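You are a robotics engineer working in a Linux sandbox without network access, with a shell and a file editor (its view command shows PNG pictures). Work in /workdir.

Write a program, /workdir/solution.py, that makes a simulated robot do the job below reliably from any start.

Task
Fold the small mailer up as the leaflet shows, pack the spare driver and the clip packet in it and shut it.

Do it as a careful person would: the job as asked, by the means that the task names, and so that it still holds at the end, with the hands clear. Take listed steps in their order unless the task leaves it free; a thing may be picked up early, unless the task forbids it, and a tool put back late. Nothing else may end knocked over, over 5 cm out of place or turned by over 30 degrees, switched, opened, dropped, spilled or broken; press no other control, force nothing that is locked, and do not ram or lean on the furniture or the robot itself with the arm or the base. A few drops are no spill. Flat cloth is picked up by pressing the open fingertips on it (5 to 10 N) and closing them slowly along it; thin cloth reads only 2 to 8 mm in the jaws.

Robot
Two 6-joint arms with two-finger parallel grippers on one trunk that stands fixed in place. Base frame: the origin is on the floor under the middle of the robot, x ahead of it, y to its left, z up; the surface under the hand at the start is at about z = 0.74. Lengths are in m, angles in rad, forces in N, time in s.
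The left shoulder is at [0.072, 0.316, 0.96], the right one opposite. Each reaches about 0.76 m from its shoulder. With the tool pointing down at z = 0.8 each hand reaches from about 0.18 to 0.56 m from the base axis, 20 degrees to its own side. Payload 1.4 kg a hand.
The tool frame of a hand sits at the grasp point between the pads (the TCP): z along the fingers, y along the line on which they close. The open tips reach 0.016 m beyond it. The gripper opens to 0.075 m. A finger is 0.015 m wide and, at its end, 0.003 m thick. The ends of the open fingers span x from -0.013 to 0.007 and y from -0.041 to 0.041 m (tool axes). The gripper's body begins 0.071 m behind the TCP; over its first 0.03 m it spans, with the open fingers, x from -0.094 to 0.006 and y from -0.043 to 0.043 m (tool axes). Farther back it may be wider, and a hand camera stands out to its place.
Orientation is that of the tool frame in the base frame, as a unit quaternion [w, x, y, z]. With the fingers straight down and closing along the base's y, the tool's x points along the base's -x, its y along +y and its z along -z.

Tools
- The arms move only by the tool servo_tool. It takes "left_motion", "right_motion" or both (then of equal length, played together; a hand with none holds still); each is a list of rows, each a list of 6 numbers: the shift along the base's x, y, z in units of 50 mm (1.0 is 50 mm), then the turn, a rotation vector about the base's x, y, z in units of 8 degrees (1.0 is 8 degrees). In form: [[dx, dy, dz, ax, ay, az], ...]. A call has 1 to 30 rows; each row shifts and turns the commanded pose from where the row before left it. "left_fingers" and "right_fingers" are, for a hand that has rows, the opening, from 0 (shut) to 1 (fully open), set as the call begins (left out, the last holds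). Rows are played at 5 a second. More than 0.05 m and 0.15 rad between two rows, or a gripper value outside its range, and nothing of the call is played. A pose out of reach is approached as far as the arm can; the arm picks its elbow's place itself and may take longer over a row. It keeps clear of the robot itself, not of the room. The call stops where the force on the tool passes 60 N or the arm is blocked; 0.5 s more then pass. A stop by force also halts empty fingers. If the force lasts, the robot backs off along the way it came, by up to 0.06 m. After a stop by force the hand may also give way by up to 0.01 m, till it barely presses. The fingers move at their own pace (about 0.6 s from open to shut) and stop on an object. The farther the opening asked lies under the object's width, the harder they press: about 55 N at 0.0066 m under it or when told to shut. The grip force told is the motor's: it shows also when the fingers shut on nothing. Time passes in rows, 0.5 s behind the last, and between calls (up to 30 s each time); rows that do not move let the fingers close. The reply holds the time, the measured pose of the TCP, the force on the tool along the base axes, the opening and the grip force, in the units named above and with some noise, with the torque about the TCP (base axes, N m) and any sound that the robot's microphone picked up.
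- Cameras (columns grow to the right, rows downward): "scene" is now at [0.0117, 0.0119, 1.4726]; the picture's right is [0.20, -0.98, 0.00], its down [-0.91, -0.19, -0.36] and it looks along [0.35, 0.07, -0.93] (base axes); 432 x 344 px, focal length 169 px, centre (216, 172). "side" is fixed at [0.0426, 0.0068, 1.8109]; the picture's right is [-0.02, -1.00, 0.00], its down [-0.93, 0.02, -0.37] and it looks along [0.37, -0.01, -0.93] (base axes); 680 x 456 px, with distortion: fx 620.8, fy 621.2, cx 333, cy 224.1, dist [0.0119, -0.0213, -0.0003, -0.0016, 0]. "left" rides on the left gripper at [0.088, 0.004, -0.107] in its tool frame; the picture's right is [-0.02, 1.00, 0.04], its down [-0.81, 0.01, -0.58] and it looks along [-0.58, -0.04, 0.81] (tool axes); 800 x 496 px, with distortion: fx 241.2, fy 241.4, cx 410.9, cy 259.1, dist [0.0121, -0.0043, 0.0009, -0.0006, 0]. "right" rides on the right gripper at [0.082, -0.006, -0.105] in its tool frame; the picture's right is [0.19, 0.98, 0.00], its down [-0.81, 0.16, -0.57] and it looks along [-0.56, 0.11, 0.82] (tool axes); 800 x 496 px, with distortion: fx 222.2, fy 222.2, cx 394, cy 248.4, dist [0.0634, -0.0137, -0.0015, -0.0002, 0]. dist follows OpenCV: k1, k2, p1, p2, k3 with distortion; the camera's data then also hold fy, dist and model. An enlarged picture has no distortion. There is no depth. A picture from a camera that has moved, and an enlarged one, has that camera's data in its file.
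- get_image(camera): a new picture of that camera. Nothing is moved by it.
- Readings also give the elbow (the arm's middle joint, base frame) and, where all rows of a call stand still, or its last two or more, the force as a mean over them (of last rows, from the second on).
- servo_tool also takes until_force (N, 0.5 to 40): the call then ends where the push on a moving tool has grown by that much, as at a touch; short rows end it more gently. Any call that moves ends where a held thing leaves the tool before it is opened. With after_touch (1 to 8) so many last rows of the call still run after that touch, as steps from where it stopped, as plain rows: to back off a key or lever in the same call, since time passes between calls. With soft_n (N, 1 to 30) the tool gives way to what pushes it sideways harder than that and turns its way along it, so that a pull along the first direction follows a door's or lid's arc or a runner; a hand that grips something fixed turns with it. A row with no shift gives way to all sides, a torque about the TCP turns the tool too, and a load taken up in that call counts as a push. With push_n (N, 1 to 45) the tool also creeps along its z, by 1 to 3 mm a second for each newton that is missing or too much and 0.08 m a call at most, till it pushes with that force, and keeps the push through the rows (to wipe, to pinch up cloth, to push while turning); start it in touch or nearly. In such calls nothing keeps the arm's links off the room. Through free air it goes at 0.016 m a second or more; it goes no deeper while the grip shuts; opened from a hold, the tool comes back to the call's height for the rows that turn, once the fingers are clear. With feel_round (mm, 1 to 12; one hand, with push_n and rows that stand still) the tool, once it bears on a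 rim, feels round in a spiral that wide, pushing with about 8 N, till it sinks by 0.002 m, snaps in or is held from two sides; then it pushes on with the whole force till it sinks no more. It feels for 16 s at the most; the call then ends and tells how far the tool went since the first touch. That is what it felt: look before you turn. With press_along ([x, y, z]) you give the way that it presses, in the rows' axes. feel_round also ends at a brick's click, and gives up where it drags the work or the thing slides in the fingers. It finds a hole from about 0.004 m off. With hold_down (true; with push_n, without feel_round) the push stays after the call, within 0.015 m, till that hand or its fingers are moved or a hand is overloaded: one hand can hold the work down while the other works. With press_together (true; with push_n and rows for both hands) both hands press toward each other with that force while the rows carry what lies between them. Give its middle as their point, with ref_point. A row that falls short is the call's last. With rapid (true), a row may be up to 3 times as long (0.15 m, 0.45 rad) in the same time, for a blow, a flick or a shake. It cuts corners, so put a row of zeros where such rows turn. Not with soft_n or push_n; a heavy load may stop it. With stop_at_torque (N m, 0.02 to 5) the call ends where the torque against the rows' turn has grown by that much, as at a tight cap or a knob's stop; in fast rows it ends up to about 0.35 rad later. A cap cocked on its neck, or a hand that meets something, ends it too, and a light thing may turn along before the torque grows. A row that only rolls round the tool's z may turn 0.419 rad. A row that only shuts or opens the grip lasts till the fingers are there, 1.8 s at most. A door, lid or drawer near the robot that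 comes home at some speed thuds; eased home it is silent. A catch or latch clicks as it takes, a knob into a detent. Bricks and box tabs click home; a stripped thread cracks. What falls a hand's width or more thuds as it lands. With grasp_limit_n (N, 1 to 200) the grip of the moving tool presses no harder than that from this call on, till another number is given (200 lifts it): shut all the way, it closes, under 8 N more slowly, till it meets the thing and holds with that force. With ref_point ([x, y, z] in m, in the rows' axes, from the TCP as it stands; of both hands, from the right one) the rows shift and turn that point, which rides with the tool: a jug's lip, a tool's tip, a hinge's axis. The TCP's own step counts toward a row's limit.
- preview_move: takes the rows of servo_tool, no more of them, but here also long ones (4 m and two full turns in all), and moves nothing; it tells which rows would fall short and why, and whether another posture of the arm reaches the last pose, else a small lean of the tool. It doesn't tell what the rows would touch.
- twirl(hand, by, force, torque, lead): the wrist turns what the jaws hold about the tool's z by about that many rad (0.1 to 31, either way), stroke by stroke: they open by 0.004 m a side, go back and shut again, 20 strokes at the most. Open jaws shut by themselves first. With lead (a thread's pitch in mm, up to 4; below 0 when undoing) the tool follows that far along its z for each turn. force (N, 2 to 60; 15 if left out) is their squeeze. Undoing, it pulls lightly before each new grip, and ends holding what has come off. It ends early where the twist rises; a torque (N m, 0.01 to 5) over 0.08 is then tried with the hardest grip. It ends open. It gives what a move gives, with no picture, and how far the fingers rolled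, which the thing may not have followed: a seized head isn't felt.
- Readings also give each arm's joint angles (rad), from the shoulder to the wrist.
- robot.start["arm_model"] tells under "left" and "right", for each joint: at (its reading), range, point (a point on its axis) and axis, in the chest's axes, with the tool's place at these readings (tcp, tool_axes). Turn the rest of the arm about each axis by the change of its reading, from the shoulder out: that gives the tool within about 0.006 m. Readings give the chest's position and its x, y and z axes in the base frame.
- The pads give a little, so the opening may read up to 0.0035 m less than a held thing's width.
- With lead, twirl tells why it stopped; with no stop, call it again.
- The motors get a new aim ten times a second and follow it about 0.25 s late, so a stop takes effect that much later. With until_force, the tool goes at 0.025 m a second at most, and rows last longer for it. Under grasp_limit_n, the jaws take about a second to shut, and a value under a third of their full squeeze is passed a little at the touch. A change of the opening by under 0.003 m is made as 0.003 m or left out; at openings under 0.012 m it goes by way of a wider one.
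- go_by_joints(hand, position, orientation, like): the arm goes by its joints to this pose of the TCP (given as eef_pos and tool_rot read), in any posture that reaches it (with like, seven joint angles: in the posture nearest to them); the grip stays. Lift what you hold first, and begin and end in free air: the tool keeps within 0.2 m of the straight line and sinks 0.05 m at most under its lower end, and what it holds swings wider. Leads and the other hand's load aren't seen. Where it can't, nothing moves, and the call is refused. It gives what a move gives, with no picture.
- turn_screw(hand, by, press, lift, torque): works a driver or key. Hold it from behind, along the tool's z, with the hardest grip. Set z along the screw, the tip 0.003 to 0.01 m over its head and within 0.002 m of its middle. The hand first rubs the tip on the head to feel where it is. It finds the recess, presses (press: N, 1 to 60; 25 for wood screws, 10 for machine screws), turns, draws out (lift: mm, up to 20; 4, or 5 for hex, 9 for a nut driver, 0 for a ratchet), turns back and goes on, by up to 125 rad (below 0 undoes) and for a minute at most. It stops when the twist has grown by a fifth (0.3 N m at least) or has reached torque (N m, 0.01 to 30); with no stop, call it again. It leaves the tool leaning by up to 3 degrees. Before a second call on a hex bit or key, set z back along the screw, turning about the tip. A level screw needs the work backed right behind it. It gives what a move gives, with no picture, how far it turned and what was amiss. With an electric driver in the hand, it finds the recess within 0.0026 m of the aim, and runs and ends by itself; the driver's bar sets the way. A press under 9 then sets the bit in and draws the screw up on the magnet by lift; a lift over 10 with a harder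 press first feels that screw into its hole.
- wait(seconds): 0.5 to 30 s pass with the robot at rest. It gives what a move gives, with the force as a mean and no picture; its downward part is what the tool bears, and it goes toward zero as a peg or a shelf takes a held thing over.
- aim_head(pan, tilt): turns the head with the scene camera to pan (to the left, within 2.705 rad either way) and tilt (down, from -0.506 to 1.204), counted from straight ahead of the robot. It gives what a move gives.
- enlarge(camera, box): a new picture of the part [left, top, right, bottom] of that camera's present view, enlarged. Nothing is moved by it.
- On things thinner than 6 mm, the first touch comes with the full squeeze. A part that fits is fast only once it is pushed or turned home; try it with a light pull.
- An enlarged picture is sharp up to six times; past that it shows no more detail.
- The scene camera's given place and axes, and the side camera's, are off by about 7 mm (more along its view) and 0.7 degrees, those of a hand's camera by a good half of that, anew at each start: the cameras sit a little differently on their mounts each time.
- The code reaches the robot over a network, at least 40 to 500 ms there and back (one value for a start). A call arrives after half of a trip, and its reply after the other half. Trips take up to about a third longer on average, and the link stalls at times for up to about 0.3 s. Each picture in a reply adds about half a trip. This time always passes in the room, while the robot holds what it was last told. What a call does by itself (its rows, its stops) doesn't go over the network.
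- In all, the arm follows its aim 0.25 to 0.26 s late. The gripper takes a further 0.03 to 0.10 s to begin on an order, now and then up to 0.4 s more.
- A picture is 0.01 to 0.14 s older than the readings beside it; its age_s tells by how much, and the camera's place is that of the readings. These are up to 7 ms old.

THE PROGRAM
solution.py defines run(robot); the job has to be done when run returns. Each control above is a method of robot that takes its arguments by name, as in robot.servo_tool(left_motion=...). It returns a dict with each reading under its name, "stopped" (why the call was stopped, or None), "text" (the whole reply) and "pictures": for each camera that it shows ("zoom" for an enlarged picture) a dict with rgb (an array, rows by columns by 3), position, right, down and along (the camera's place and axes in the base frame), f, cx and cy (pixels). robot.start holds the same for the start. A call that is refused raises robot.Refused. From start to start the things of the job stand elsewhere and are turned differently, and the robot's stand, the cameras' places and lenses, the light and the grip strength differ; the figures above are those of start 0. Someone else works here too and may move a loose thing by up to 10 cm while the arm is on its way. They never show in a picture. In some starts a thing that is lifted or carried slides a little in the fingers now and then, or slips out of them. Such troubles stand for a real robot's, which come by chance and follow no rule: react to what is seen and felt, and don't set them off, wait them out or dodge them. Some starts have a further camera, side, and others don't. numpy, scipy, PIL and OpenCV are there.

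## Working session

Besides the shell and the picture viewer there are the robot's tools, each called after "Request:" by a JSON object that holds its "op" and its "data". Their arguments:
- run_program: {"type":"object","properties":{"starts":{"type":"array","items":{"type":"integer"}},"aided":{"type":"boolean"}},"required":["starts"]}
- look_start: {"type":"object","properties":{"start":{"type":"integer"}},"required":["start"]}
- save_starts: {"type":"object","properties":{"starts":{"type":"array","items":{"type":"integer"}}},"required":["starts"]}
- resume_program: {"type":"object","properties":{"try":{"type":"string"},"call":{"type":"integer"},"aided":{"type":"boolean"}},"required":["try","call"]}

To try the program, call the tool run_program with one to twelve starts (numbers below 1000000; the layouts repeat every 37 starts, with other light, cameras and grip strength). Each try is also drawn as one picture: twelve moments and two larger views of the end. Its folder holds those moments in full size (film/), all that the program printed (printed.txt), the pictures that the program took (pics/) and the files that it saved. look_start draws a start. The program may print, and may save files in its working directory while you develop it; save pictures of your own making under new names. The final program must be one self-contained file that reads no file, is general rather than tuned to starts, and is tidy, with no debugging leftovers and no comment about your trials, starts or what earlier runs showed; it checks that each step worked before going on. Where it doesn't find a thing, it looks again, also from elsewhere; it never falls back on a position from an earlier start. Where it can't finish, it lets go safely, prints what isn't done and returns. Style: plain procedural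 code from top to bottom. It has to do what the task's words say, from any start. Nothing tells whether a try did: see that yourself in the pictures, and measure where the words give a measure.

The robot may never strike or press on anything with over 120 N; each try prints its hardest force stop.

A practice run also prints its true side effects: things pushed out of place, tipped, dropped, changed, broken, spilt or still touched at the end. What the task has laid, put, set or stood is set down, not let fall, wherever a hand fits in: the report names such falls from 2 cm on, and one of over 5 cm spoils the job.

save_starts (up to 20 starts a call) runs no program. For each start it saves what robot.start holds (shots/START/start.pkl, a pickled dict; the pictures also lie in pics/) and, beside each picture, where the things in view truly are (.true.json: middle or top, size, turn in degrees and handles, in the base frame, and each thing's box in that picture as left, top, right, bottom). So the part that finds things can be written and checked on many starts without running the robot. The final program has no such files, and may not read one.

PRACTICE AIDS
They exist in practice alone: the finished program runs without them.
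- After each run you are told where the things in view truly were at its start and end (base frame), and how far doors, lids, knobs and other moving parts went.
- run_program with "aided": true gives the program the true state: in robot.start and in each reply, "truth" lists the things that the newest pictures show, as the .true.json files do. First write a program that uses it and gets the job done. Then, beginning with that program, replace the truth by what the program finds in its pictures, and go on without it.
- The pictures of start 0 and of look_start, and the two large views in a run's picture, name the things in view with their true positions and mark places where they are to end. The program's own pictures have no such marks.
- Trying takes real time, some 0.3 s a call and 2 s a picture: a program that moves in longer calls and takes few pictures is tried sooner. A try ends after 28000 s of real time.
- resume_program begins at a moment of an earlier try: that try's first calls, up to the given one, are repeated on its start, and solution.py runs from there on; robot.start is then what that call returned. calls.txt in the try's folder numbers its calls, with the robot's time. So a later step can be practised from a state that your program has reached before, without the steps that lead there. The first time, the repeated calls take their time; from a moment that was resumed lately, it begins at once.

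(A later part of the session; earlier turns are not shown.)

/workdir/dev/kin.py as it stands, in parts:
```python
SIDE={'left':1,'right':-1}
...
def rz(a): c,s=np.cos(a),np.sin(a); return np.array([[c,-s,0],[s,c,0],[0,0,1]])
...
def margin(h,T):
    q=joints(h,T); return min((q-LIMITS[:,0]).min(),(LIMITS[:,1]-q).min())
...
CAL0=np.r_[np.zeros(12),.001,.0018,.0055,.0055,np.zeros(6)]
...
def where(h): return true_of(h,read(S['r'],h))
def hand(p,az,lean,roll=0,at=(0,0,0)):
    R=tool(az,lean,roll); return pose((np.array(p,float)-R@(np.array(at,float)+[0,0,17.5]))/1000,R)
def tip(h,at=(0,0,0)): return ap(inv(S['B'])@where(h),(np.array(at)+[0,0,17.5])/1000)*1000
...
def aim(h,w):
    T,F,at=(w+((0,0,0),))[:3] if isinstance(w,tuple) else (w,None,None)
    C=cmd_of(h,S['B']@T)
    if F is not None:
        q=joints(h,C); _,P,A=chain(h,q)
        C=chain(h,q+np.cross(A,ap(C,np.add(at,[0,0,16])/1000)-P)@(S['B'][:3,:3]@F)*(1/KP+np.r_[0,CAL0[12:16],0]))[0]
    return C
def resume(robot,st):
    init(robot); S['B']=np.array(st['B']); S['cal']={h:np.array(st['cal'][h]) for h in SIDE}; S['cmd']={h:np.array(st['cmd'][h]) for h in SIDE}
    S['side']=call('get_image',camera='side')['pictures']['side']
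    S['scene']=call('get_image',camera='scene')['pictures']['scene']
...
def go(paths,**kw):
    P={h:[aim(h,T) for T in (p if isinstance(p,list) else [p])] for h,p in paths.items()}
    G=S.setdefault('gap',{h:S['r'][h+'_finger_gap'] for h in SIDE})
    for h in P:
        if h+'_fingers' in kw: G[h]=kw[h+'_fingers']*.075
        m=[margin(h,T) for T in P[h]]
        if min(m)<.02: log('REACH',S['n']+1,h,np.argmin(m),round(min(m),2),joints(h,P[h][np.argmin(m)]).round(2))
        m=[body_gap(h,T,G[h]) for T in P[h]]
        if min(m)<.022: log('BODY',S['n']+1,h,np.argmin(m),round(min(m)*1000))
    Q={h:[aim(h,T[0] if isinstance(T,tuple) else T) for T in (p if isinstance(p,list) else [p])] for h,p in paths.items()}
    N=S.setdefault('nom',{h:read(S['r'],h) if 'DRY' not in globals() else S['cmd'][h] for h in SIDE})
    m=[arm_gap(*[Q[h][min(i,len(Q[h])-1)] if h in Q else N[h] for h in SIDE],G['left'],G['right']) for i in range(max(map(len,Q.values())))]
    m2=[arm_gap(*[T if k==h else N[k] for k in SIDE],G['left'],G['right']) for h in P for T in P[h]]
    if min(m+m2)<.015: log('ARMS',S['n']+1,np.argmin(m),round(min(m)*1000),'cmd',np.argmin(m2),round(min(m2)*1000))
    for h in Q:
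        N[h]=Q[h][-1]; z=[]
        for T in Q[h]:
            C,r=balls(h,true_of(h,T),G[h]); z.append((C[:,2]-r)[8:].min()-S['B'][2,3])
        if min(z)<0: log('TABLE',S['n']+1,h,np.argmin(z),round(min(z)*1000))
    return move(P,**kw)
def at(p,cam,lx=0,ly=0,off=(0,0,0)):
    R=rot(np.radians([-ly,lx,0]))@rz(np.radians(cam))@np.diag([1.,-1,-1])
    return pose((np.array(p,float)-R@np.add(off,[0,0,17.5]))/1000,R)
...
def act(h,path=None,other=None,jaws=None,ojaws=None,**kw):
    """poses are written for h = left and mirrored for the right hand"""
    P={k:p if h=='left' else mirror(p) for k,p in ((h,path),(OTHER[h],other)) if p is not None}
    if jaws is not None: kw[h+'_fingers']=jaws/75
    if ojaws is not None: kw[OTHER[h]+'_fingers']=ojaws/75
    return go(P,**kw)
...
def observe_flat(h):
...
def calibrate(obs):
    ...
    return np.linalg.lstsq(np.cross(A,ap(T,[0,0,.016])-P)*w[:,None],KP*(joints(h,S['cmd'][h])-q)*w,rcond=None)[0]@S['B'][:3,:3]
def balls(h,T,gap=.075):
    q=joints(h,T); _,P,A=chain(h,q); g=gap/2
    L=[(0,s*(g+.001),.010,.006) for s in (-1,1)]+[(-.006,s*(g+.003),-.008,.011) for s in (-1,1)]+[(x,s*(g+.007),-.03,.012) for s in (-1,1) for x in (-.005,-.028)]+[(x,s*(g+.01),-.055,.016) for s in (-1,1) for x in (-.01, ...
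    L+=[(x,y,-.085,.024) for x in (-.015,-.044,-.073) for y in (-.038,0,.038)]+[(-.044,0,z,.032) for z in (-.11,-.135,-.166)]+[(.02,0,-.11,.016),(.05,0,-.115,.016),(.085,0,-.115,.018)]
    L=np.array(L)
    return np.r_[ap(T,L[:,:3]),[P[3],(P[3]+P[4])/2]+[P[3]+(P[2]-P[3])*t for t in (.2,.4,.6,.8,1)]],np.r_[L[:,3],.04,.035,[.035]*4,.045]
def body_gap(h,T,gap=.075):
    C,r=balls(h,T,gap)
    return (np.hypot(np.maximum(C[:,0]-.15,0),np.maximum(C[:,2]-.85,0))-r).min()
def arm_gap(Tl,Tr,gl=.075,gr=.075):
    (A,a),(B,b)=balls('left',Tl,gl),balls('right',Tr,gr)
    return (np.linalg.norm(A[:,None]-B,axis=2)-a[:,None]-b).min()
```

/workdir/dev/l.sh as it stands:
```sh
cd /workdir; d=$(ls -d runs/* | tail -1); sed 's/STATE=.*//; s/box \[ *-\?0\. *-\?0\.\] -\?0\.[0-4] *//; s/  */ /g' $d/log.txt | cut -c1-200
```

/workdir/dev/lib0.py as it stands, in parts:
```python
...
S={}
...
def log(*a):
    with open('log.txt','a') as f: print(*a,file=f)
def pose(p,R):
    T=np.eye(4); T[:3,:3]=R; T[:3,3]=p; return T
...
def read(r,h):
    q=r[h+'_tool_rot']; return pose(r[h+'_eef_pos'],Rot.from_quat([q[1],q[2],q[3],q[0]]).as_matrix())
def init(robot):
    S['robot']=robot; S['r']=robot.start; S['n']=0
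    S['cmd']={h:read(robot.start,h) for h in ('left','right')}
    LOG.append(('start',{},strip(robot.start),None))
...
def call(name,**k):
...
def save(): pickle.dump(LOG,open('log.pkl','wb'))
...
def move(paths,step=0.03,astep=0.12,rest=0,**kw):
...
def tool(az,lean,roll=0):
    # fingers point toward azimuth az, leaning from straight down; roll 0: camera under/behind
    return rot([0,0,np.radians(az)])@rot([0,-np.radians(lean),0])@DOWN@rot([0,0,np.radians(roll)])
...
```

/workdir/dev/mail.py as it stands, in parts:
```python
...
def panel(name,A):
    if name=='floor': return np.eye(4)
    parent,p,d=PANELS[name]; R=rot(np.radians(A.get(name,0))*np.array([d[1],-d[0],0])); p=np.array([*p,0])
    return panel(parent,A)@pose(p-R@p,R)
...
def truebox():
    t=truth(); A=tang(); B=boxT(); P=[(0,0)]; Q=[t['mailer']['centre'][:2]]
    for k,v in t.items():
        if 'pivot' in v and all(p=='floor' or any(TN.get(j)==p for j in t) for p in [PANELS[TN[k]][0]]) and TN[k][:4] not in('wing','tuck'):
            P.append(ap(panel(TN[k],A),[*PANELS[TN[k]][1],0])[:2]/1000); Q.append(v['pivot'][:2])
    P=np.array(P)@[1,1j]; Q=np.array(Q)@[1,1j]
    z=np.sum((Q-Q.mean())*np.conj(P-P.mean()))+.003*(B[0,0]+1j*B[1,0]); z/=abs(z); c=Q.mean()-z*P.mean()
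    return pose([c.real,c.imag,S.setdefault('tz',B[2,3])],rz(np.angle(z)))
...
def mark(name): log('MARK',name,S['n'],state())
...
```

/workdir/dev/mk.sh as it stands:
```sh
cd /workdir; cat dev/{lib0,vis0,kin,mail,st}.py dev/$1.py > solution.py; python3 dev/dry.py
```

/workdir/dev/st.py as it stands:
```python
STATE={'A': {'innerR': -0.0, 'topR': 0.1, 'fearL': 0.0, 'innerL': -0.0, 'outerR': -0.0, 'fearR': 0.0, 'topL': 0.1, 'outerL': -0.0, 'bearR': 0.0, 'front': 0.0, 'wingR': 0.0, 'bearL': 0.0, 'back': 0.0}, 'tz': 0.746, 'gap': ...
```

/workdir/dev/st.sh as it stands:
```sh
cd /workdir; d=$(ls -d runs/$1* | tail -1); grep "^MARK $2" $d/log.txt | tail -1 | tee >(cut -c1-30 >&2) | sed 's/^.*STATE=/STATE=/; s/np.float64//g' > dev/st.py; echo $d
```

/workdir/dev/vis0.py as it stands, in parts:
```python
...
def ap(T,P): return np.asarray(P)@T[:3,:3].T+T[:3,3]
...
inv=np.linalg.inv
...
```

View /workdir/v/a.png

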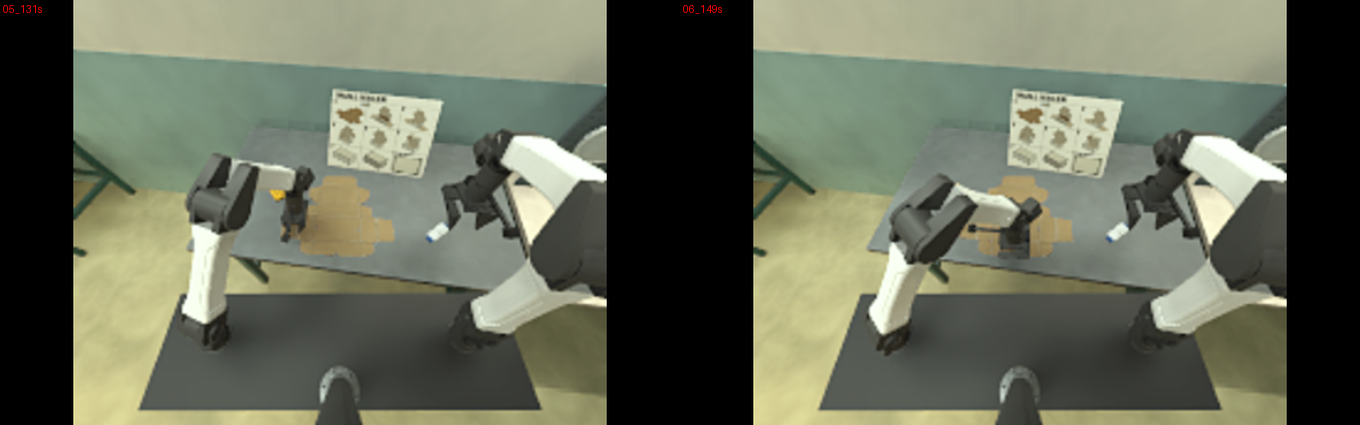

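```bash
cd /workdir && cat dev/lay.py dev/rect.py dev/util.py; python3 - <<'E'
import json
t=json.load(open('/workdir/shots/6/pics/000_scene.true.json')) if __import__('os').path.exists('/workdir/shots/6/pics/000_scene.true.json') else None
import glob
print(glob.glob('/workdir/shots/6/**/*',recursive=True))
E
```

```text
from util import *
exec(open('lib0.py').read()); exec(open('vis0.py').read())
ims=[]
for s in range(36):
    d=pickle.load(open(f'../shots/{s}/start.pkl','rb')); c=d['pictures']['scene']
    X,Y=np.meshgrid(np.arange(.9,.1,-.004),np.arange(.62,-.62,-.004),indexing='ij')
    uv=pix(c,ap(inv(camT(c)),np.c_[X.ravel(),Y.ravel(),np.full(X.size,.74)])).astype(np.float32).reshape(X.shape+(2,))
    im=cv2.remap(c['rgb'],uv,None,cv2.INTER_LINEAR)
    for x in (.2,.3,.4,.5,.6,.7,.8): cv2.line(im,(150,int((.9-x)/.004)),(160,int((.9-x)/.004)),(255,0,0))
    cv2.putText(im,str(s),(3,15),0,.5,(255,255,0))
    ims.append(im)
Image.fromarray(np.vstack([np.hstack(ims[i:i+6]) for i in range(0,36,6)])).save('../v/a.png')
from util import *
from lib0 import *
L=loadrun(4)
B=pose([0.466,0.007,0.7462],rot([0,0,np.radians(-106.7)]))
k=4
xs=np.arange(-225,225,1/k); ys=np.arange(275,-125,-1/k)
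X,Y=np.meshgrid(xs,ys); P=np.c_[X.ravel(),Y.ravel(),np.full(X.size,1.5)]/1000@B[:3,:3].T+B[:3,3]
acc=np.zeros(X.shape+(3,)); w=np.zeros(X.shape)+1e-9
for e in L[3:15]:
    c=e[2]['pictures']['zoom']; uv=project(c,P).astype(np.float32).reshape(X.shape+(2,))
    im=cv2.remap(c['rgb'],uv,None,cv2.INTER_CUBIC); m=(uv[...,0]>3)&(uv[...,1]>3)&(uv[...,0]<676)&(uv[...,1]<452)
    acc+=im*m[...,None]; w+=m
im=(acc/w[...,None]).astype(np.uint8)
Image.fromarray(im).save('../v/rect.png')
g=im[...,0].astype(float)-im[...,2]
m=(g>30).astype(np.uint8)
cs,hh=cv2.findContours(m,cv2.RETR_CCOMP,cv2.CHAIN_APPROX_NONE)
for c in cs:
    if cv2.contourArea(c)>800:
        a=cv2.approxPolyDP(c,2.5,True)[:,0]
        print(' '.join('(%.1f,%.1f)'%(xs[u],ys[v]) for u,v in a))
print(L[3][2]['pictures']['zoom']['position'])
o=im[:,800:].copy()
for x in range(-20,230,10):
    for y in range(-120,275,10):
        cv2.circle(o,(int((x+225)*k-800),int((275-y)*k)),2 if x%50==0 and y%50==0 else 0,(255,0,0),-1)
Image.fromarray(o).save('../v/a.png')
import json,glob,pickle,numpy as np,cv2,os
from PIL import Image
def loadpic(f):
    c=json.load(open(f[:-4]+'.json')); c['rgb']=np.array(Image.open(f).convert('RGB'))
    for k in ('position','right','down','along'): c[k]=np.array(c[k])
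    c['file']=f
    return c
def rundir(n): return glob.glob('/workdir/runs/%03d_*'%int(n))[0]
def loadrun(n):
    d=rundir(n); L=pickle.load(open(d+'/log.pkl','rb'))
    fs=[f for f in sorted(glob.glob(d+'/pics/*.png'),key=lambda f:int(os.path.basename(f).split('_')[0])) if not os.path.basename(f).startswith('000')]
    need=[(e,c) for e in L[1:] for c in e[2]['pictures']]
    fs=fs[len(fs)-len(need):]
    for (e,c),f in zip(need,fs):
        assert f.endswith(c+'.png'),(f,c)
        e[2]['pictures'][c]['rgb']=np.array(Image.open(f).convert('RGB')); e[2]['pictures'][c]['file']=f
    return L
['/workdir/shots/6/start.pkl', '/workdir/shots/6/pics', '/workdir/shots/6/pics/000_scene.png', '/workdir/shots/6/pics/000_left.json', '/workdir/shots/6/pics/000_left.png', '/workdir/shots/6/pics/000_side.true.json', '/workdir/shots/6/pics/000_scene.json', '/workdir/shots/6/pics/000_scene.true.json', '/workdir/shots/6/pics/000_right.true.json', '/workdir/shots/6/pics/000_right.png', '/workdir/shots/6/pics/000_left.true.json', '/workdir/shots/6/pics/000_side.json', '/workdir/shots/6/pics/000_right.json', '/workdir/shots/6/pics/000_side.png']
```

```bash
cd /workdir/dev && python3 lay.py
```

```text
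(no output)
```

View /workdir/v/a.png

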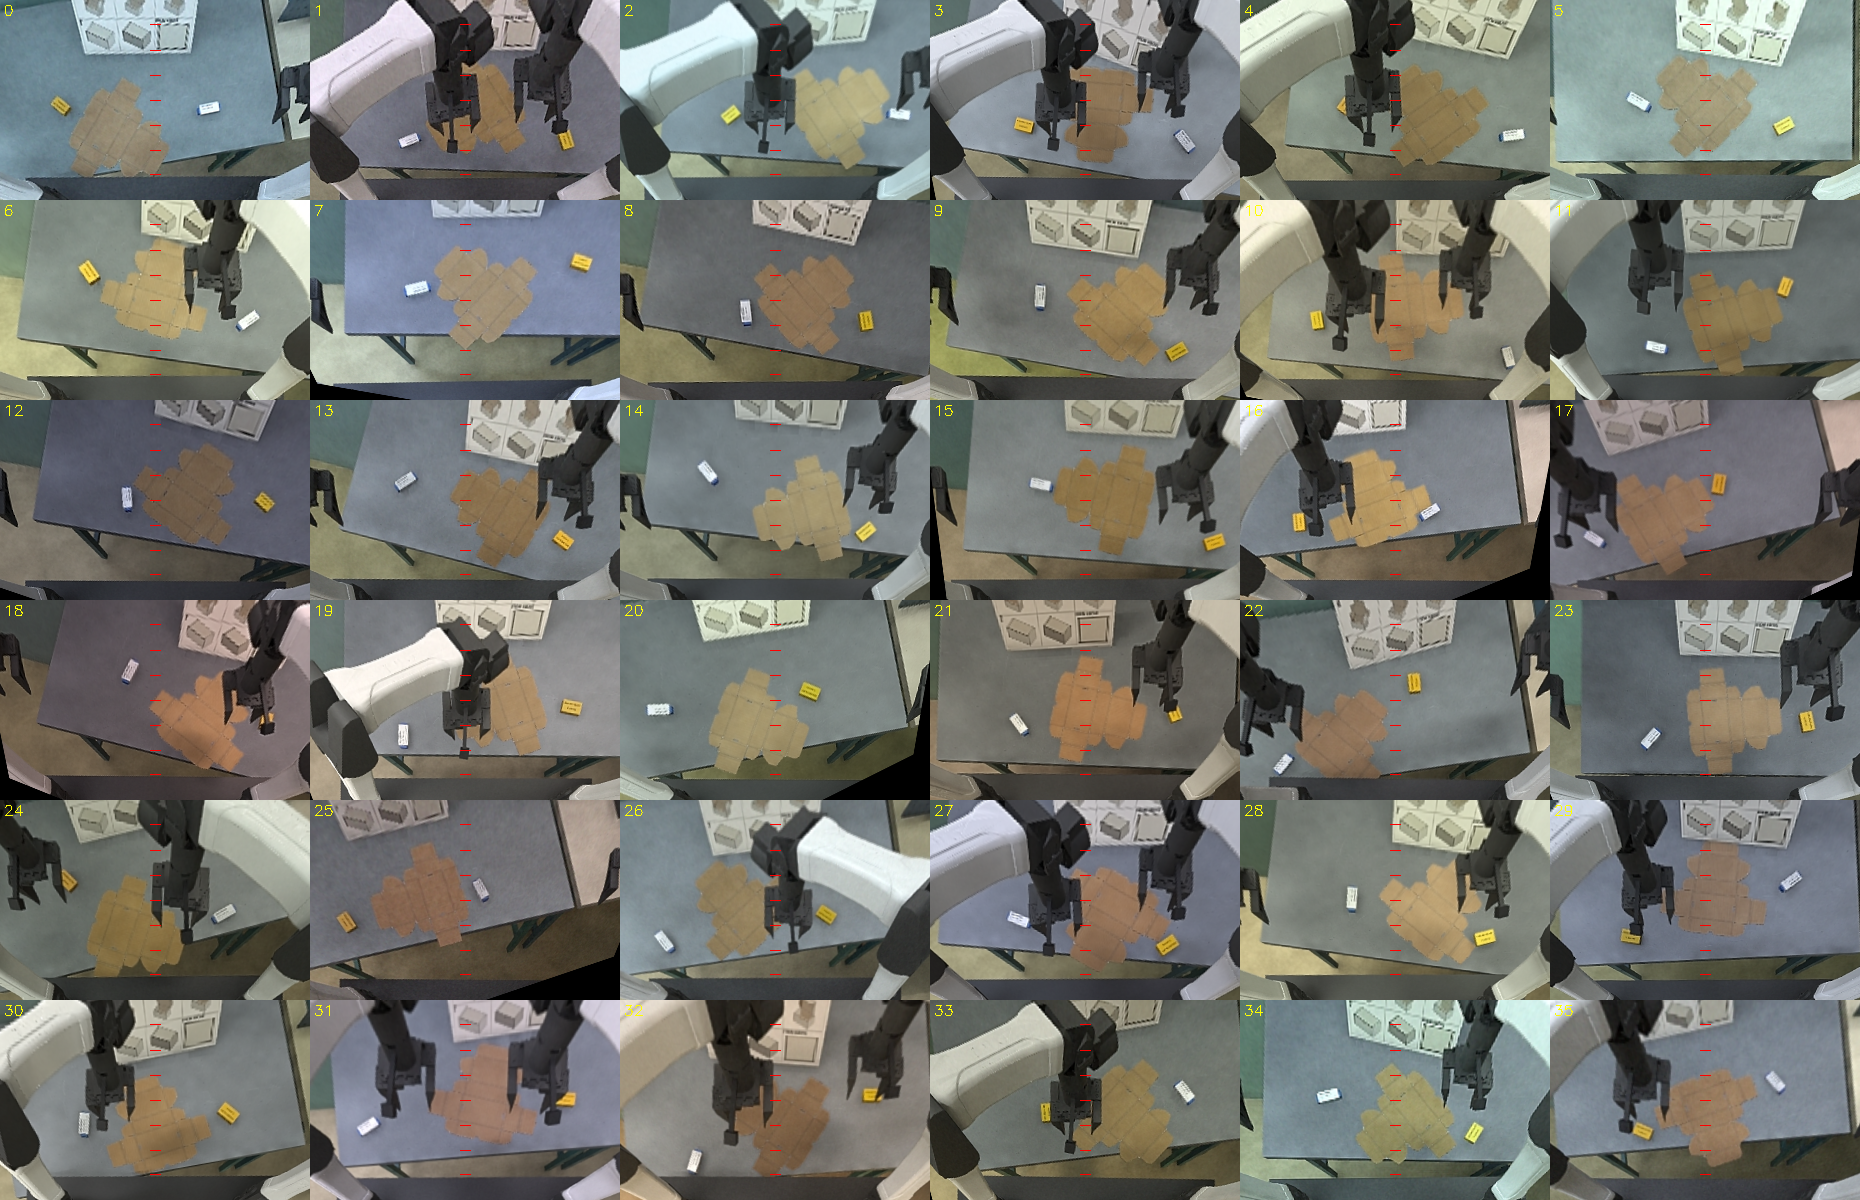

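```bash
cd /workdir && cat > dev/plan.py <<'E'
import itertools,sys
for f in ('lib0','vis0','kin','mail'): exec(open(f'/workdir/dev/{f}.py').read())
exec(open('/workdir/dev/clear.py').read())
S['cal']={h:np.zeros(22) for h in SIDE}
def place(x,y,yaw): S['B']=pose([x,y,.742],rz(np.radians(yaw)))
def check(h,w,A,g,other=None,og=0):
    T=w[0] if isinstance(w,tuple) else w; W=S['B']@T
    m=margin(h,W)
    if m<0: return {'J':m*100}
    C=aim(h,w) if isinstance(w,tuple) else W
    o={'J':min(m,margin(h,C))*100,'plate':body_gap(h,C,g/1000)*1000-12}
    c=clearance(h,W,g,A); o.update({'f:'+c[0][1]:c[0][0]*4+8,'b:'+c[1][1]:c[1][0]})
    if other is not None:
        O=S['B']@(other[0] if isinstance(other,tuple) else other)
        o['arm']=min(arm_gap(*((X,O,g/1000,og/1000) if h=='left' else (O,X,og/1000,g/1000))) for X in (W,C))*1000-3
    return o
def score(h,frames,g,other=None,og=0,floor=-1e9):
    out={}
    for fr in frames:
        for k,v in check(h,fr[0],fr[1],fr[2] if len(fr)>2 else g,other,og).items(): out[k]=min(v,out.get(k,1e9))
        if min(out.values())<floor: break
    return out
def fmt(o): return ' '.join(f'{k}={v:.0f}' for k,v in sorted(o.items(),key=lambda t:t[1])[:4])
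def search(h,fn,grids,g=0,other=None,og=0,top=3,name=''):
    R=[]; G=list(itertools.product(*grids)); np.random.default_rng(0).shuffle(G)
    for p in G:
        o=score(h,fn(*p),g,other,og,R[top-1][0] if len(R)>=top else -1e9); R.append((min(o.values()),p,o)); R.sort(key=lambda r:-r[0]); R=R[:top]
    for s,p,o in R: print(name,h[0],[int(v) for v in p],fmt(o))
    return R[0][1]
E
cat > dev/clear.py <<'E'
def _polys():
    sym=lambda L:L+[(-x,y) for x,y in L[::-1]]
    P={'floor':sym([(88,-51),(88,51)]),'front':sym([(84.8,-109.4),(84.8,-51.5)]),'back':sym([(84.8,51.5),(84.8,109.4)]),'lid':sym([(77,109.4),(77,209)]),'tuck':sym([(72.4,209),(72.4,242),(66,254),(53,260.7)])}
    for n,s in (('L',-1),('R',1)):
        e=[(84.8,54.8),(132,54.8),(132,91),(106.8,105.8),(85,107.2)]
        for k,L in {'bear':e,'fear':[(x,-y) for x,y in e],'outer':[(88.3,-52.9),(146.4,-52.9),(146.4,52.9),(88.3,52.9)],'top':[(146.4,-48.7),(153,-48.5),(153,48.5),(146.4,48.7)],'inner':[(153,-48.5),(208.7,-45.6),(208.7,45.6),(153,48.5)],'wing':[(77,112.3),(92.6,116.7),(110,131.5),(125.9,154.4),(125.9,184.7),(77,202.6)]}.items(): P[k+n]=[(s*x,y) for x,y in L]
    return {k:np.array(v,float) for k,v in P.items()}
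POLY=_polys()
def pdist(Q,O):
    d=np.roll(O,-1,0)-O; v=Q[:,None,:2]-O; t=np.clip((v*d).sum(2)/(d*d).sum(1),0,1)
    cr=d[:,0]*v[...,1]-d[:,1]*v[...,0]; inside=(cr>=0).all(1)|(cr<=0).all(1)
    return np.hypot(np.linalg.norm(v-t[...,None]*d,axis=2).min(1)*~inside,Q[:,2])-1.5
FP=np.array([(x,y,17.5-t) for t in np.arange(10,72,3.) for x in (6,-t*.46,-6-.93*t) for y in (0,np.interp(t,[0,28,70],[2.5,7,24]))])
def clearance(h,W,g,A):
    Bi=inv(S['B']); C,r=balls(h,W,g/1000); C=ap(Bi,C[14:])*1000; r=r[14:]*1000
    F=ap(Bi@W,np.r_[(FP+[0,g/2,0]),(FP+[0,g/2,0])*[1,-1,1]]/1000)*1000
    f=[(F[:,2].min()+1.5,'table')]; b=[((C[:,2]-r).min()+1.5,'table')]; X=np.r_[F,C]
    for k,O in POLY.items():
        T=panel(k,A)
        if T[2,2]>.999 and abs(T[2,3])<1: continue
        d=pdist((X-T[:3,3])@T[:3,:3],O); f.append((d[:len(F)].min(),k)); b.append(((d[len(F):]-r).min(),k))
    return min(f),min(b)
E
cat >> dev/mail.py <<'E'
def on(name,A,x,y,z=0): return ap(panel(name,A),[x,y,z])
def normal(name,A): return panel(name,A)[:3,2]
E
cat > dev/p1.py <<'E'
from plan import *
for y0 in (0,-.04,-.08):
    place(.42,y0,0); print('y0',y0)
    search('right',lambda x,lx:[((at([x,-47,1],180,lx,l,(0,31,0)),[0,0,-28],(0,15,0)),{}) for l in (40,20,-3)],[(-70,-40),(0,-10,-20)],62,top=2,name='Pfront')
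    search('right',lambda x,lx:[((at([x,-47,1],180,lx,l,(0,31,0)),[0,0,-28],(0,15,0)),{}) for l in (40,20,-3)],[(-40,),(0,)],62,top=1,name='Pfront')
    search('left',lambda x,lx:[((at([x,205,1],180,lx,-l,(0,-28,0)),[0,0,-28],(0,-14,0)),{}) for l in (40,20,-3)],[(-30,),(0,)],56,top=1,name='Ptuck')
E
cd dev; time python3 p1.py
```

```text
y0 0
Pfront r [-40, -20] plate=15 J=25 f:table=29 b:table=52
Pfront r [-70, -10] J=11 plate=26 f:table=34 b:table=54
Pfront r [-40, 0] J=-34 f:table=44 b:table=72 plate=93
Ptuck l [-30, 0] f:table=38 J=42 b:table=51 plate=108
y0 -0.04
Pfront r [-70, -10] plate=26 J=29 f:table=34 b:table=54
Pfront r [-40, -10] J=23 f:table=34 plate=53 b:table=54
Pfront r [-40, 0] J=0 f:table=38 b:table=53 plate=94
Ptuck l [-30, 0] J=29 f:table=38 b:table=51 plate=107
y0 -0.08
Pfront r [-40, -10] f:table=34 J=39 b:table=54 plate=54
Pfront r [-70, -10] plate=26 f:table=34 J=43 b:table=54
Pfront r [-40, 0] J=18 f:table=38 b:table=53 plate=96
Ptuck l [-30, 0] J=14 f:table=38 b:table=51 plate=105
real	0m1.106s
user	0m0.957s
sys	0m0.119s
```

```bash
cd /workdir
cat > dev/p1.py <<'E'
from plan import *
place(.42,-.07,0)
AA=[{'back':a,'tuck':20,'front':20,'lid':8} for a in (145,120,90,0)]
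p=search('right',lambda x,y,c,lx,ly:[((at([x,y,1.5],c,lx,ly,(0,0,0)),[0,0,-20]),A) for A in AA],[(0,-30),(-45,-35),(180,225,270,315),(0,-15),(-35,-45,-55)],0,name='hold')
H=at([*p[:2],1.5],*p[2:])
for a,r in ((10,205),(30,200),(50,180),(70,150),(70,100),(90,80),(120,70),(145,70)):
    A={'back':a,'tuck':20,'front':20,'lid':8}; n='tuck' if r>158 else 'lid'
    search('left',lambda c,lx,ly:[((at(on(n,A,-10,51.5+r,-2.5),c,lx,ly,(0,2.5,0)),normal(n,A)*200/r),A)],[(180,),(0,-15,-30),range(0,71,10)],0,H,top=2,name=f'lid{a}')
AA=[{'back':78,'tuck':20,'front':a} for a in (145,120,90,20)]
p=search('left',lambda x,y,c,lx,ly:[((at([x,y,1.5],c,lx,ly,(0,0,0)),[0,0,-20]),A) for A in AA],[(-70,-40),(15,30),(90,135,180,225),(0,-15,-30,-45),(-20,-10,0,10)],0,name='hold2')
H=at([*p[:2],1.5],*p[2:])
for a in (15,45,90,120,145):
    A={'back':78,'tuck':20,'front':a}
    search('right',lambda x,c,lx,ly:[((at(on('front',A,x,-51.5-48,-2.5),c,lx,ly,(0,-2.5,0)),normal('front',A)*4),A)],[(-30,30),(180,),(0,-15,15),range(-70,1,10)],0,H,top=2,name=f'front{a}')
E
cd dev; time python3 p1.py
```

```text
hold r [-30, -45, 315, 0, -55] J=-1
hold r [0, -45, 315, 0, -55] J=-4
hold r [-30, -35, 315, -15, -55] b:tuck=-14 b:front=-2 f:lid=3 f:front=6
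lid10 l [180, 0, 70] f:tuck=30 J=31 b:table=47 plate=145
lid10 l [180, 0, 60] f:tuck=27 J=47 b:table=66 plate=148
lid30 l [180, 0, 70] f:tuck=20 J=29 b:tuck=71 plate=157
lid30 l [180, -15, 70] f:tuck=16 J=31 b:tuck=72 plate=128
lid50 l [180, 0, 70] f:tuck=32 J=32 b:tuck=65 plate=167
lid50 l [180, -15, 70] f:tuck=29 J=41 b:tuck=65 plate=136
lid70 l [180, 0, 70] f:tuck=35 J=38 b:tuck=66 arm=154
lid70 l [180, -15, 70] f:lid=30 J=53 b:tuck=67 plate=134
lid70 l [180, 0, 70] f:lid=32 J=40 b:tuck=49 arm=142
lid70 l [180, -15, 70] f:lid=29 b:tuck=50 J=55 plate=122
lid90 l [180, 0, 70] J=45 f:lid=46 b:table=59 arm=111
lid90 l [180, -15, 70] f:lid=41 b:table=60 J=62 arm=110
lid120 l [180, 0, 50] f:lid=51 arm=73 b:table=77 J=79
lid120 l [180, 0, 60] f:lid=51 b:table=59 J=64 arm=73
lid145 l [180, 0, 50] f:lid=46 arm=46 b:table=57 J=81
lid145 l [180, 0, 40] arm=46 f:lid=50 b:table=74 J=96
hold2 l [-70, 15, 180, 0, -10] b:lid=14 f:front=16 J=23 f:table=57
hold2 l [-70, 15, 180, -15, -10] f:front=12 b:wingL=14 plate=36 f:table=49
hold2 l [-40, 15, 180, -15, -10] f:front=12 b:lid=14 f:table=49 J=53
front15 r [30, 180, 0, -20] f:front=21 arm=23 b:front=70 J=80
front15 r [-30, 180, 0, -30] f:front=16 arm=28 b:table=59 J=95
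front45 r [-30, 180, 0, -70] f:front=10 b:table=11 J=25 arm=27
front45 r [30, 180, 0, -70] f:front=10 b:table=11 J=24 arm=31
front90 r [30, 180, 15, -60] arm=12 f:front=25 b:table=28 J=30
front90 r [30, 180, 0, -70] arm=12 b:table=27 J=28 f:front=41
front120 r [30, 180, 15, -60] arm=14 b:table=23 f:front=38 J=41
front120 r [30, 180, 0, -70] arm=12 b:table=22 J=31 f:front=50
front145 r [30, 180, 15, -50] arm=15 b:table=26 f:front=33 J=50
front145 r [30, 180, 15, -40] arm=13 f:front=35 b:table=42 J=45
real	0m4.150s
user	0m4.078s
sys	0m0.092s
```

```bash
cd /workdir && cat > dev/p1.py <<'E'
from plan import *
place(.42,-.07,0)
for top in (138,148):
  AA=[{'back':a,'tuck':15,'front':0,'lid':4} for a in (top,120,0)]
  for ys in ((-46,),(-100,)):
    p=search('right',lambda x,y,c,lx,ly:[((at([x,y,1.5],c,lx,ly,(0,0,0)),[0,0,-20]),A) for A in AA],[(-30,-70,70),ys,(150,180,210,240,300,330),(0,-15,-30),(-25,-35,-45,-55)],0,name=f'hold{top}')
E
cd dev; time python3 p1.py
```

```text
hold138 r [70, -46, 180, 0, -55] b:tuck=1 b:table=7 f:table=29 J=57
hold138 r [-70, -46, 150, -30, -45] b:tuck=-2 plate=-1 b:table=9 f:table=29
hold138 r [70, -46, 180, -15, -55] b:tuck=-2 b:table=7 f:table=23 J=62
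hold138 r [70, -100, 180, 0, -45] b:tuck=17 b:table=25 f:table=37 J=74
hold138 r [70, -100, 210, 0, -55] b:table=17 f:table=21 J=57 plate=211
hold138 r [-30, -100, 150, -15, -45] b:table=10 f:table=26 J=74 plate=79
hold148 r [-30, -46, 330, -15, -25] J=-3
hold148 r [-70, -46, 330, -15, -45] J=-3
hold148 r [-70, -46, 330, -15, -55] J=-3
hold148 r [70, -100, 150, 0, -35] b:tuck=13 b:table=23 f:table=27 J=76
hold148 r [-70, -100, 150, -30, -45] plate=8 b:table=9 f:table=29 J=39
hold148 r [-70, -100, 300, -15, -55] b:table=7 f:table=18 J=19 plate=22
real	0m3.030s
user	0m2.996s
sys	0m0.071s
```

```bash
cd /workdir && python3 - <<'E'
import json,glob
for s in (15,25,14,21,23):
    t=json.load(open(f'shots/{s}/pics/000_scene.true.json'))
    L=t if isinstance(t,list) else t.get('things',t)
    print(s,[{k:v for k,v in o.items() if k not in('box',)} for o in L if o['name'] in('small mailer','spare driver','clip packet')] if s==15 else [(o['name'][:7],o['centre'],o['yaw']) for o in L if o['name'] in('small mailer','spare driver','clip packet')])
E
sed -i 's/^    Bi=inv(S\[.B.\]); C,r=balls(h,W,g\/1000);/    Bi=inv(S["B"]); C,r=balls(h,W,g\/1000,.026);/' dev/clear.py
sed -i 's/^def balls(h,T,gap=.075):/def balls(h,T,gap=.075,rail=.038):/; s/for y in (-.038,0,.038)\]/for y in (-rail,0,rail)]/' dev/kin.py; grep -n "rail" dev/kin.py | cut -c1-80; grep -n "026" dev/clear.py | cut -c1-80
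```

```text
15 [{'name': 'small mailer', 'centre': [0.492, -0.145, 0.745], 'size': [0.176, 0.103, 0.003], 'yaw': -14.0, 'tilt': 0, 'foot_top_z': [0.744, 0.747]}, {'name': 'spare driver', 'centre': [0.545, 0.166, 0.752], 'size': [0.09, 0.034, 0.017], 'yaw': -102.0, 'tilt': 0, 'foot_top_z': [0.744, 0.761]}, {'name': 'clip packet', 'centre': [0.325, -0.495, 0.752], 'size': [0.07, 0.045, 0.015], 'yaw': -72.0, 'tilt': 0, 'foot_top_z': [0.744, 0.759]}]
25 [('small m', [0.531, 0.122, 0.733], 17.0), ('spare d', [0.545, -0.057, 0.742], -150.0), ('clip pa', [0.412, 0.477, 0.74], -145.0)]
14 [('small m', [0.47, -0.174, 0.742], 15.0), ('spare d', [0.607, 0.267, 0.75], -141.0), ('clip pa', [0.373, -0.358, 0.748], -50.0)]
21 [('small m', [0.456, 0.018, 0.736], 168.0), ('spare d', [0.387, 0.263, 0.744], -144.0), ('clip pa', [0.439, -0.353, 0.742], -158.0)]
23 [('small m', [0.407, -0.047, 0.748], -174.0), ('spare d', [0.331, 0.207, 0.756], 139.0), ('clip pa', [0.406, -0.408, 0.754], -168.0)]
148:def balls(h,T,gap=.075,rail=.038):
151:    L+=[(x,y,-.085,.024) for x in (-.015,-.044,-.073) for y in (-rail,0,rail
15:    Bi=inv(S["B"]); C,r=balls(h,W,g/1000,.026); C=ap(Bi,C[14:])*1000; r=r[14:
```

```bash
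cd /workdir && cp dev/st.py dev/st6.py && cat > dev/ecal.py <<'E'
def drag(goal):
    Z=pose([0,0,S['tz']],np.eye(3))
    for k in range(6):
        B=truebox(); D=inv(goal)@B; a=-np.arctan2(D[1,0],D[0,0]); c=ap(B,[0,.05,0]); d=ap(goal,[0,.05,0])-c
        log('drag',d,np.degrees(a))
        if np.linalg.norm(d)<.008 and abs(a)<.05: break
        a=np.clip(a,-1,1); S['B']=Z
        def spot(h,t,z): return hand(1000*np.r_[(c+t*d+rz(a*(t-.5))@[0,.085*SIDE[h],0])[:2],0]+[0,0,z],-40*SIDE[h],18,0)
        def way(h,t):
            v=spot(h,t+.01,0)[:3,3]-spot(h,t,0)[:3,3]; return v/np.linalg.norm(v)
        go({h:[spot(h,0,50),spot(h,0,10)] for h in SIDE},left_fingers=0,right_fingers=0)
        go({h:[spot(h,0,0),(spot(h,0,0),[0,0,-5])] for h in SIDE},step=.01); z={h:tip(h)[2] for h in SIDE}
        e={h:where(h)[:3,3]-(Z@spot(h,0,z[h]))[:3,3] for h in SIDE}
        put=lambda h,t:pose(e[h],np.eye(3))@spot(h,t,z[h])
        go({h:[(put(h,t),way(h,t)*3+[0,0,-5]) for t in np.linspace(0,1,7)] for h in SIDE},step=.012,rest=1)
        log([(where(h)[:3,3]-(Z@put(h,1))[:3,3])*1000 for h in SIDE],S['r']['left_force'],S['r']['right_force'])
        go({h:[(inv(Z)@where(h),[0,0,-5]),inv(Z)@where(h),pose([0,0,.05],np.eye(3))@inv(Z)@where(h)] for h in SIDE},step=.015)
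def run(robot):
    init(robot); S['cal']={h:CAL0.copy() for h in SIDE}
    home={h:pose([.32,.35*s,.95],tool(0,0)) for h,s in SIDE.items()}
    move(home)
    call('aim_head',pan=0,tilt=1.0); S['scene']=call('get_image',camera='scene')['pictures']['scene']
    k=np.sign(truebox()[0,0]); drag(pose([.42,-.07*k,S['tz']],rz(np.pi/2*(1-k))))
    move(home,left_fingers=1,right_fingers=1); S['gap']={h:.075 for h in SIDE}
    B=S['B']=truebox(); V=inv(B)@pose([.42,-.02*k,S['tz']],rz(-np.pi/2))
    obs=[]
    for h,s in SIDE.items():
        for p,az,lean,roll in [([-60,-30,90],60,10,0),([-70,-10,50],60,0,70),([-40,20,60],55,45,80),([-50,20,60],10,35,0),([-50,30,60],95,35,0),([-40,40,60],35,50,-80),([-70,-10,50],60,0,-70)]:
            go({h:V@hand([s*p[0],p[1],p[2]],90+s*(az-90),lean,s*roll)},rest=1)
            if 'DRY' not in globals(): obs.append(observe_flat(h))
        move({h:home[h]})
    if 'DRY' in globals(): return
    calibrate(obs); S['G']=S['B']@inv(B)
    call('get_image',camera='scene')
    call('wait',seconds=.5)
    mark('cal')
    save()
E
bash dev/mk.sh ecal
```

```text
ARMS 30 0 -3 cmd 0 -3
ARMS 31 0 2 cmd 0 2
ARMS 37 0 7 cmd 0 7
ARMS 38 0 -7 cmd 0 -7
ARMS 39 0 -5 cmd 0 -5
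ARMS 41 0 10 cmd 0 10
ARMS 43 0 -7 cmd 0 -7
calls 44
```

Request:
{"op": "run_program", "data": {"starts": [14], "aided": true}}

```text
start 14: the program ran to its end; ended at 99 s after 56 calls; force stops 0; side effects: none; picture: runs/032_start14/film.png
truly, at the start (base frame, m): small mailer middle [0.47, -0.174, 0.742], turned 15.0 degrees; spare driver middle [0.607, 0.267, 0.75], turned -141.0 degrees; small mailer inside top [0.469, -0.17, 0.743], turned 15.0 degrees; clip packet middle [0.373, -0.358, 0.748], turned -50.0 degrees; small mailer left outer wall middle [0.357, -0.204, 0.742], turned to -0.0 degrees (shut 90.0, open 0.0); small mailer left wall top middle [0.325, -0.212, 0.742], turned to -0.0 degrees (shut 90.0, open 0.0); small mailer left front ear middle [0.387, -0.278, 0.742], turned to -0.0 degrees (shut 90.0, open 0.0); small mailer left inner wall middle [0.295, -0.22, 0.742], turned to -0.0 degrees (shut 90.0, open 0.0); small mailer left back ear middle [0.346, -0.125, 0.742], turned to 0.0 degrees (shut 90.0, open 0.0); small mailer front wall middle [0.491, -0.252, 0.742], turned to 0.0 degrees (shut 90.0, open 0.0); small mailer back wall middle [0.45, -0.096, 0.742], turned to -0.0 degrees (shut 90.0, open 0.0); small mailer left lid wing middle [0.335, -0.044, 0.742], turned to 0.0 degrees (shut 90.0, open 0.0); small mailer lid middle [0.43, -0.02, 0.742], turned to -0.0 degrees (shut 90.0, open 0.0); small mailer right front ear middle [0.594, -0.223, 0.742], turned to -0.0 degrees (shut 90.0, open 0.0); small mailer right outer wall middle [0.584, -0.144, 0.742], turned to -0.0 degrees (shut 90.0, open 0.0); small mailer right back ear middle [0.554, -0.07, 0.742], turned to 0.0 degrees (shut 90.0, open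 0.0)
truly, at the end (base frame, m): small mailer middle [0.424, -0.076, 0.742], turned 3.0 degrees; spare driver middle [0.607, 0.267, 0.75], turned -141.0 degrees; small mailer inside top [0.424, -0.072, 0.743], turned 3.0 degrees; clip packet middle [0.373, -0.358, 0.748], turned -50.0 degrees; small mailer left front ear middle [0.32, -0.16, 0.742], turned to 0.0 degrees (shut 90.0, open 0.0); small mailer tuck flap middle [0.413, 0.158, 0.742], turned to 0.3 degrees (shut 90.0, open 0.0); small mailer front wall middle [0.427, -0.156, 0.742], turned to 0.1 degrees (shut 90.0, open 0.0); small mailer left outer wall middle [0.306, -0.081, 0.742], turned to -0.0 degrees (shut 90.0, open 0.0); small mailer left wall top middle [0.274, -0.083, 0.742], turned to -0.0 degrees (shut 90.0, open 0.0); small mailer left lid wing middle [0.318, 0.079, 0.742], turned to 0.1 degrees (shut 90.0, open 0.0); small mailer left inner wall middle [0.243, -0.084, 0.742], turned to -0.0 degrees (shut 90.0, open 0.0); small mailer lid middle [0.416, 0.083, 0.742], turned to 0.0 degrees (shut 90.0, open 0.0); small mailer right front ear middle [0.535, -0.15, 0.742], turned to 0.0 degrees (shut 90.0, open 0.0); small mailer right lid wing middle [0.514, 0.088, 0.742], turned to 0.1 degrees (shut 90.0, open 0.0); small mailer left back ear middle [0.313, -0.002, 0.742], turned to 0.1 degrees (shut 90.0, open 0.0); small mailer right outer wall middle [0.541, -0.071, 0.742], turned to 0.0 degrees (shut 90.0, open 0.0)
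truly, parts that move: small mailer left outer wall turns from 90 (shut) to 0 (open) degrees: -0 at the start, -0 to -0 on the way, -0 at the end; small mailer left wall top turns from 90 (shut) to 0 (open) degrees: -0 at the start, -0 to -0 on the way, -0 at the end; small mailer left front ear turns from 90 (shut) to 0 (open) degrees: -0 at the start, -0 to -0 on the way, 0 at the end; small mailer left inner wall turns from 90 (shut) to 0 (open) degrees: -0 at the start, -0 to -0 on the way, -0 at the end; small mailer left back ear turns from 90 (shut) to 0 (open) degrees: 0 at the start, 0 to 0.1 on the way, 0.1 at the end; small mailer front wall turns from 90 (shut) to 0 (open) degrees: 0 at the start, 0 to 0.1 on the way, 0.1 at the end; small mailer back wall turns from 90 (shut) to 0 (open) degrees: -0 at the start, -0 to -0 on the way, -0 at the end; small mailer left lid wing turns from 90 (shut) to 0 (open) degrees: 0 at the start, 0 to 0.1 on the way, 0.1 at the end
```

```bash
cd /workdir && bash dev/l.sh | grep -v "^flat"
```

```text
drag [-0.0377 0.1057 0. ] -14.62583078195376
ARMS 6 3 16 cmd 12 -39
[array([ 0.6879, -8.7098, -0.284 ]), array([ 3.1753, -4.6981, 1.0309])] [1.3, -3.4, 4.7] [2.1, -3.2, 3.0]
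ARMS 7 0 15 cmd 1 14
drag [-0.0161 0.0447 0. ] -9.010702188703634
ARMS 8 1 13 cmd 0 -16
ARMS 9 0 13 cmd 0 14
ARMS 10 3 19 cmd 13 -11
[array([ 0.1129, -8.1019, -0.5382]), array([ 3.6625, -4.8154, 0.7672])] [0.7, -3.5, 5.4] [2.9, -3.1, 3.7]
ARMS 11 0 17 cmd 1 14
drag [-0.0088 0.0229 0. ] -6.202668675227552
ARMS 12 1 12 cmd 0 -4
ARMS 13 0 12 cmd 0 13
ARMS 14 2 19 cmd 13 5
[array([-0.9565, -5.2097, -0.5012]), array([ 3.3934, -4.1268, 0.2223])] [-2.7, -3.9, 7.1] [2.6, -2.3, 6.0]
ARMS 15 0 17 cmd 1 15
drag [-0.0043 0.012 0. ] -4.063968160581004
ARMS 16 1 12 cmd 0 5
ARMS 17 0 12 cmd 0 13
ARMS 18 2 19 cmd 13 12
[array([-1.1543, -2.9669, -0.3653]), array([ 1.6503, -2.2313, 0.3854])] [0.2, -3.4, 4.3] [1.2, -2.6, 3.3]
drag [-0.0023 0.0076 0. ] -3.1512808219292223
ARMS 20 1 12 cmd 0 9
ARMS 21 0 12 cmd 0 13
[array([-1.5416, -2.261 , -0.4288]), array([ 0.6187, -0.7299, 0.4638])] [0.0, -3.2, 4.5] [2.8, -1.4, 4.1]
drag [-0.0014 0.0061 0. ] -2.6760074061144046
ARMS 25 0 -11 cmd 0 -11
ARMS 27 0 -15 cmd 0 -15
ARMS 29 0 0 cmd 0 0
ARMS 33 0 -6 cmd 0 -6
ARMS 40 0 7 cmd 0 7
ARMS 42 0 -7 cmd 0 -7
ARMS 44 0 -5 cmd 0 -5
ARMS 48 0 10 cmd 0 10
ARMS 52 0 -7 cmd 0 -7
cal cost 56.475627971619524 140 [-0.0015 0.0008 0.0029 -0.0022]
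MARK cal 56 
```

```bash
cd /workdir && bash dev/st.sh 032 cal && cp dev/st.py dev/st14.py
python3 - <<'E'
s=open('/workdir/dev/kin.py').read()
s=s.replace("N=S.setdefault('nom',{h:read(S['r'],h) if 'DRY' not in globals() else S['cmd'][h] for h in SIDE})","N=S.setdefault('nom',dict(S['cmd'])) if 'DRY' in globals() else {h:read(S['r'],h) for h in SIDE}")
open('/workdir/dev/kin.py','w').write(s)
E
cat > dev/f6.py <<'E'
def run(robot):
    resume(robot,STATE); h='left'
    for lx,ly,g,D in ((0,0,0,6),(12,0,0,6),(-12,0,0,6),(0,25,0,6),(0,0,30,6),(0,0,30,16),(-12,0,0,2.5)):
        f=lambda y,z:at([-50,y,z],180,lx,ly)
        act(h,[f(180,30),f(180,8)],jaws=g)
        act(h,[f(180,1),(f(180,1),[0,0,-D])],step=.01); a=truebox(); t=tip(h)
        act(h,[(f(130,1),[0,-1-.4*D,-D])],step=.008); b=truebox(); u=tip(h); F=S['r'][h+'_force']
        act(h,[(f(180,1),[0,1+.4*D,-D])],step=.03); c=truebox(); v=tip(h); q=[-.05,.16,0]
        log(lx,ly,g,D,'tip',(u-t).round(),'card',((ap(b,q)-ap(a,q))*1000).round(),F,'back',(v-u).round()[1],((ap(c,q)-ap(b,q))*1000).round()[1])
        act(h,[f(v[1],1),f(v[1],30)],step=.02)
    mark('x')
E
bash dev/mk.sh f6
```

```text
runs/032_start14
calls 92MARK cal 56 STATE={'A': {'fear
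```

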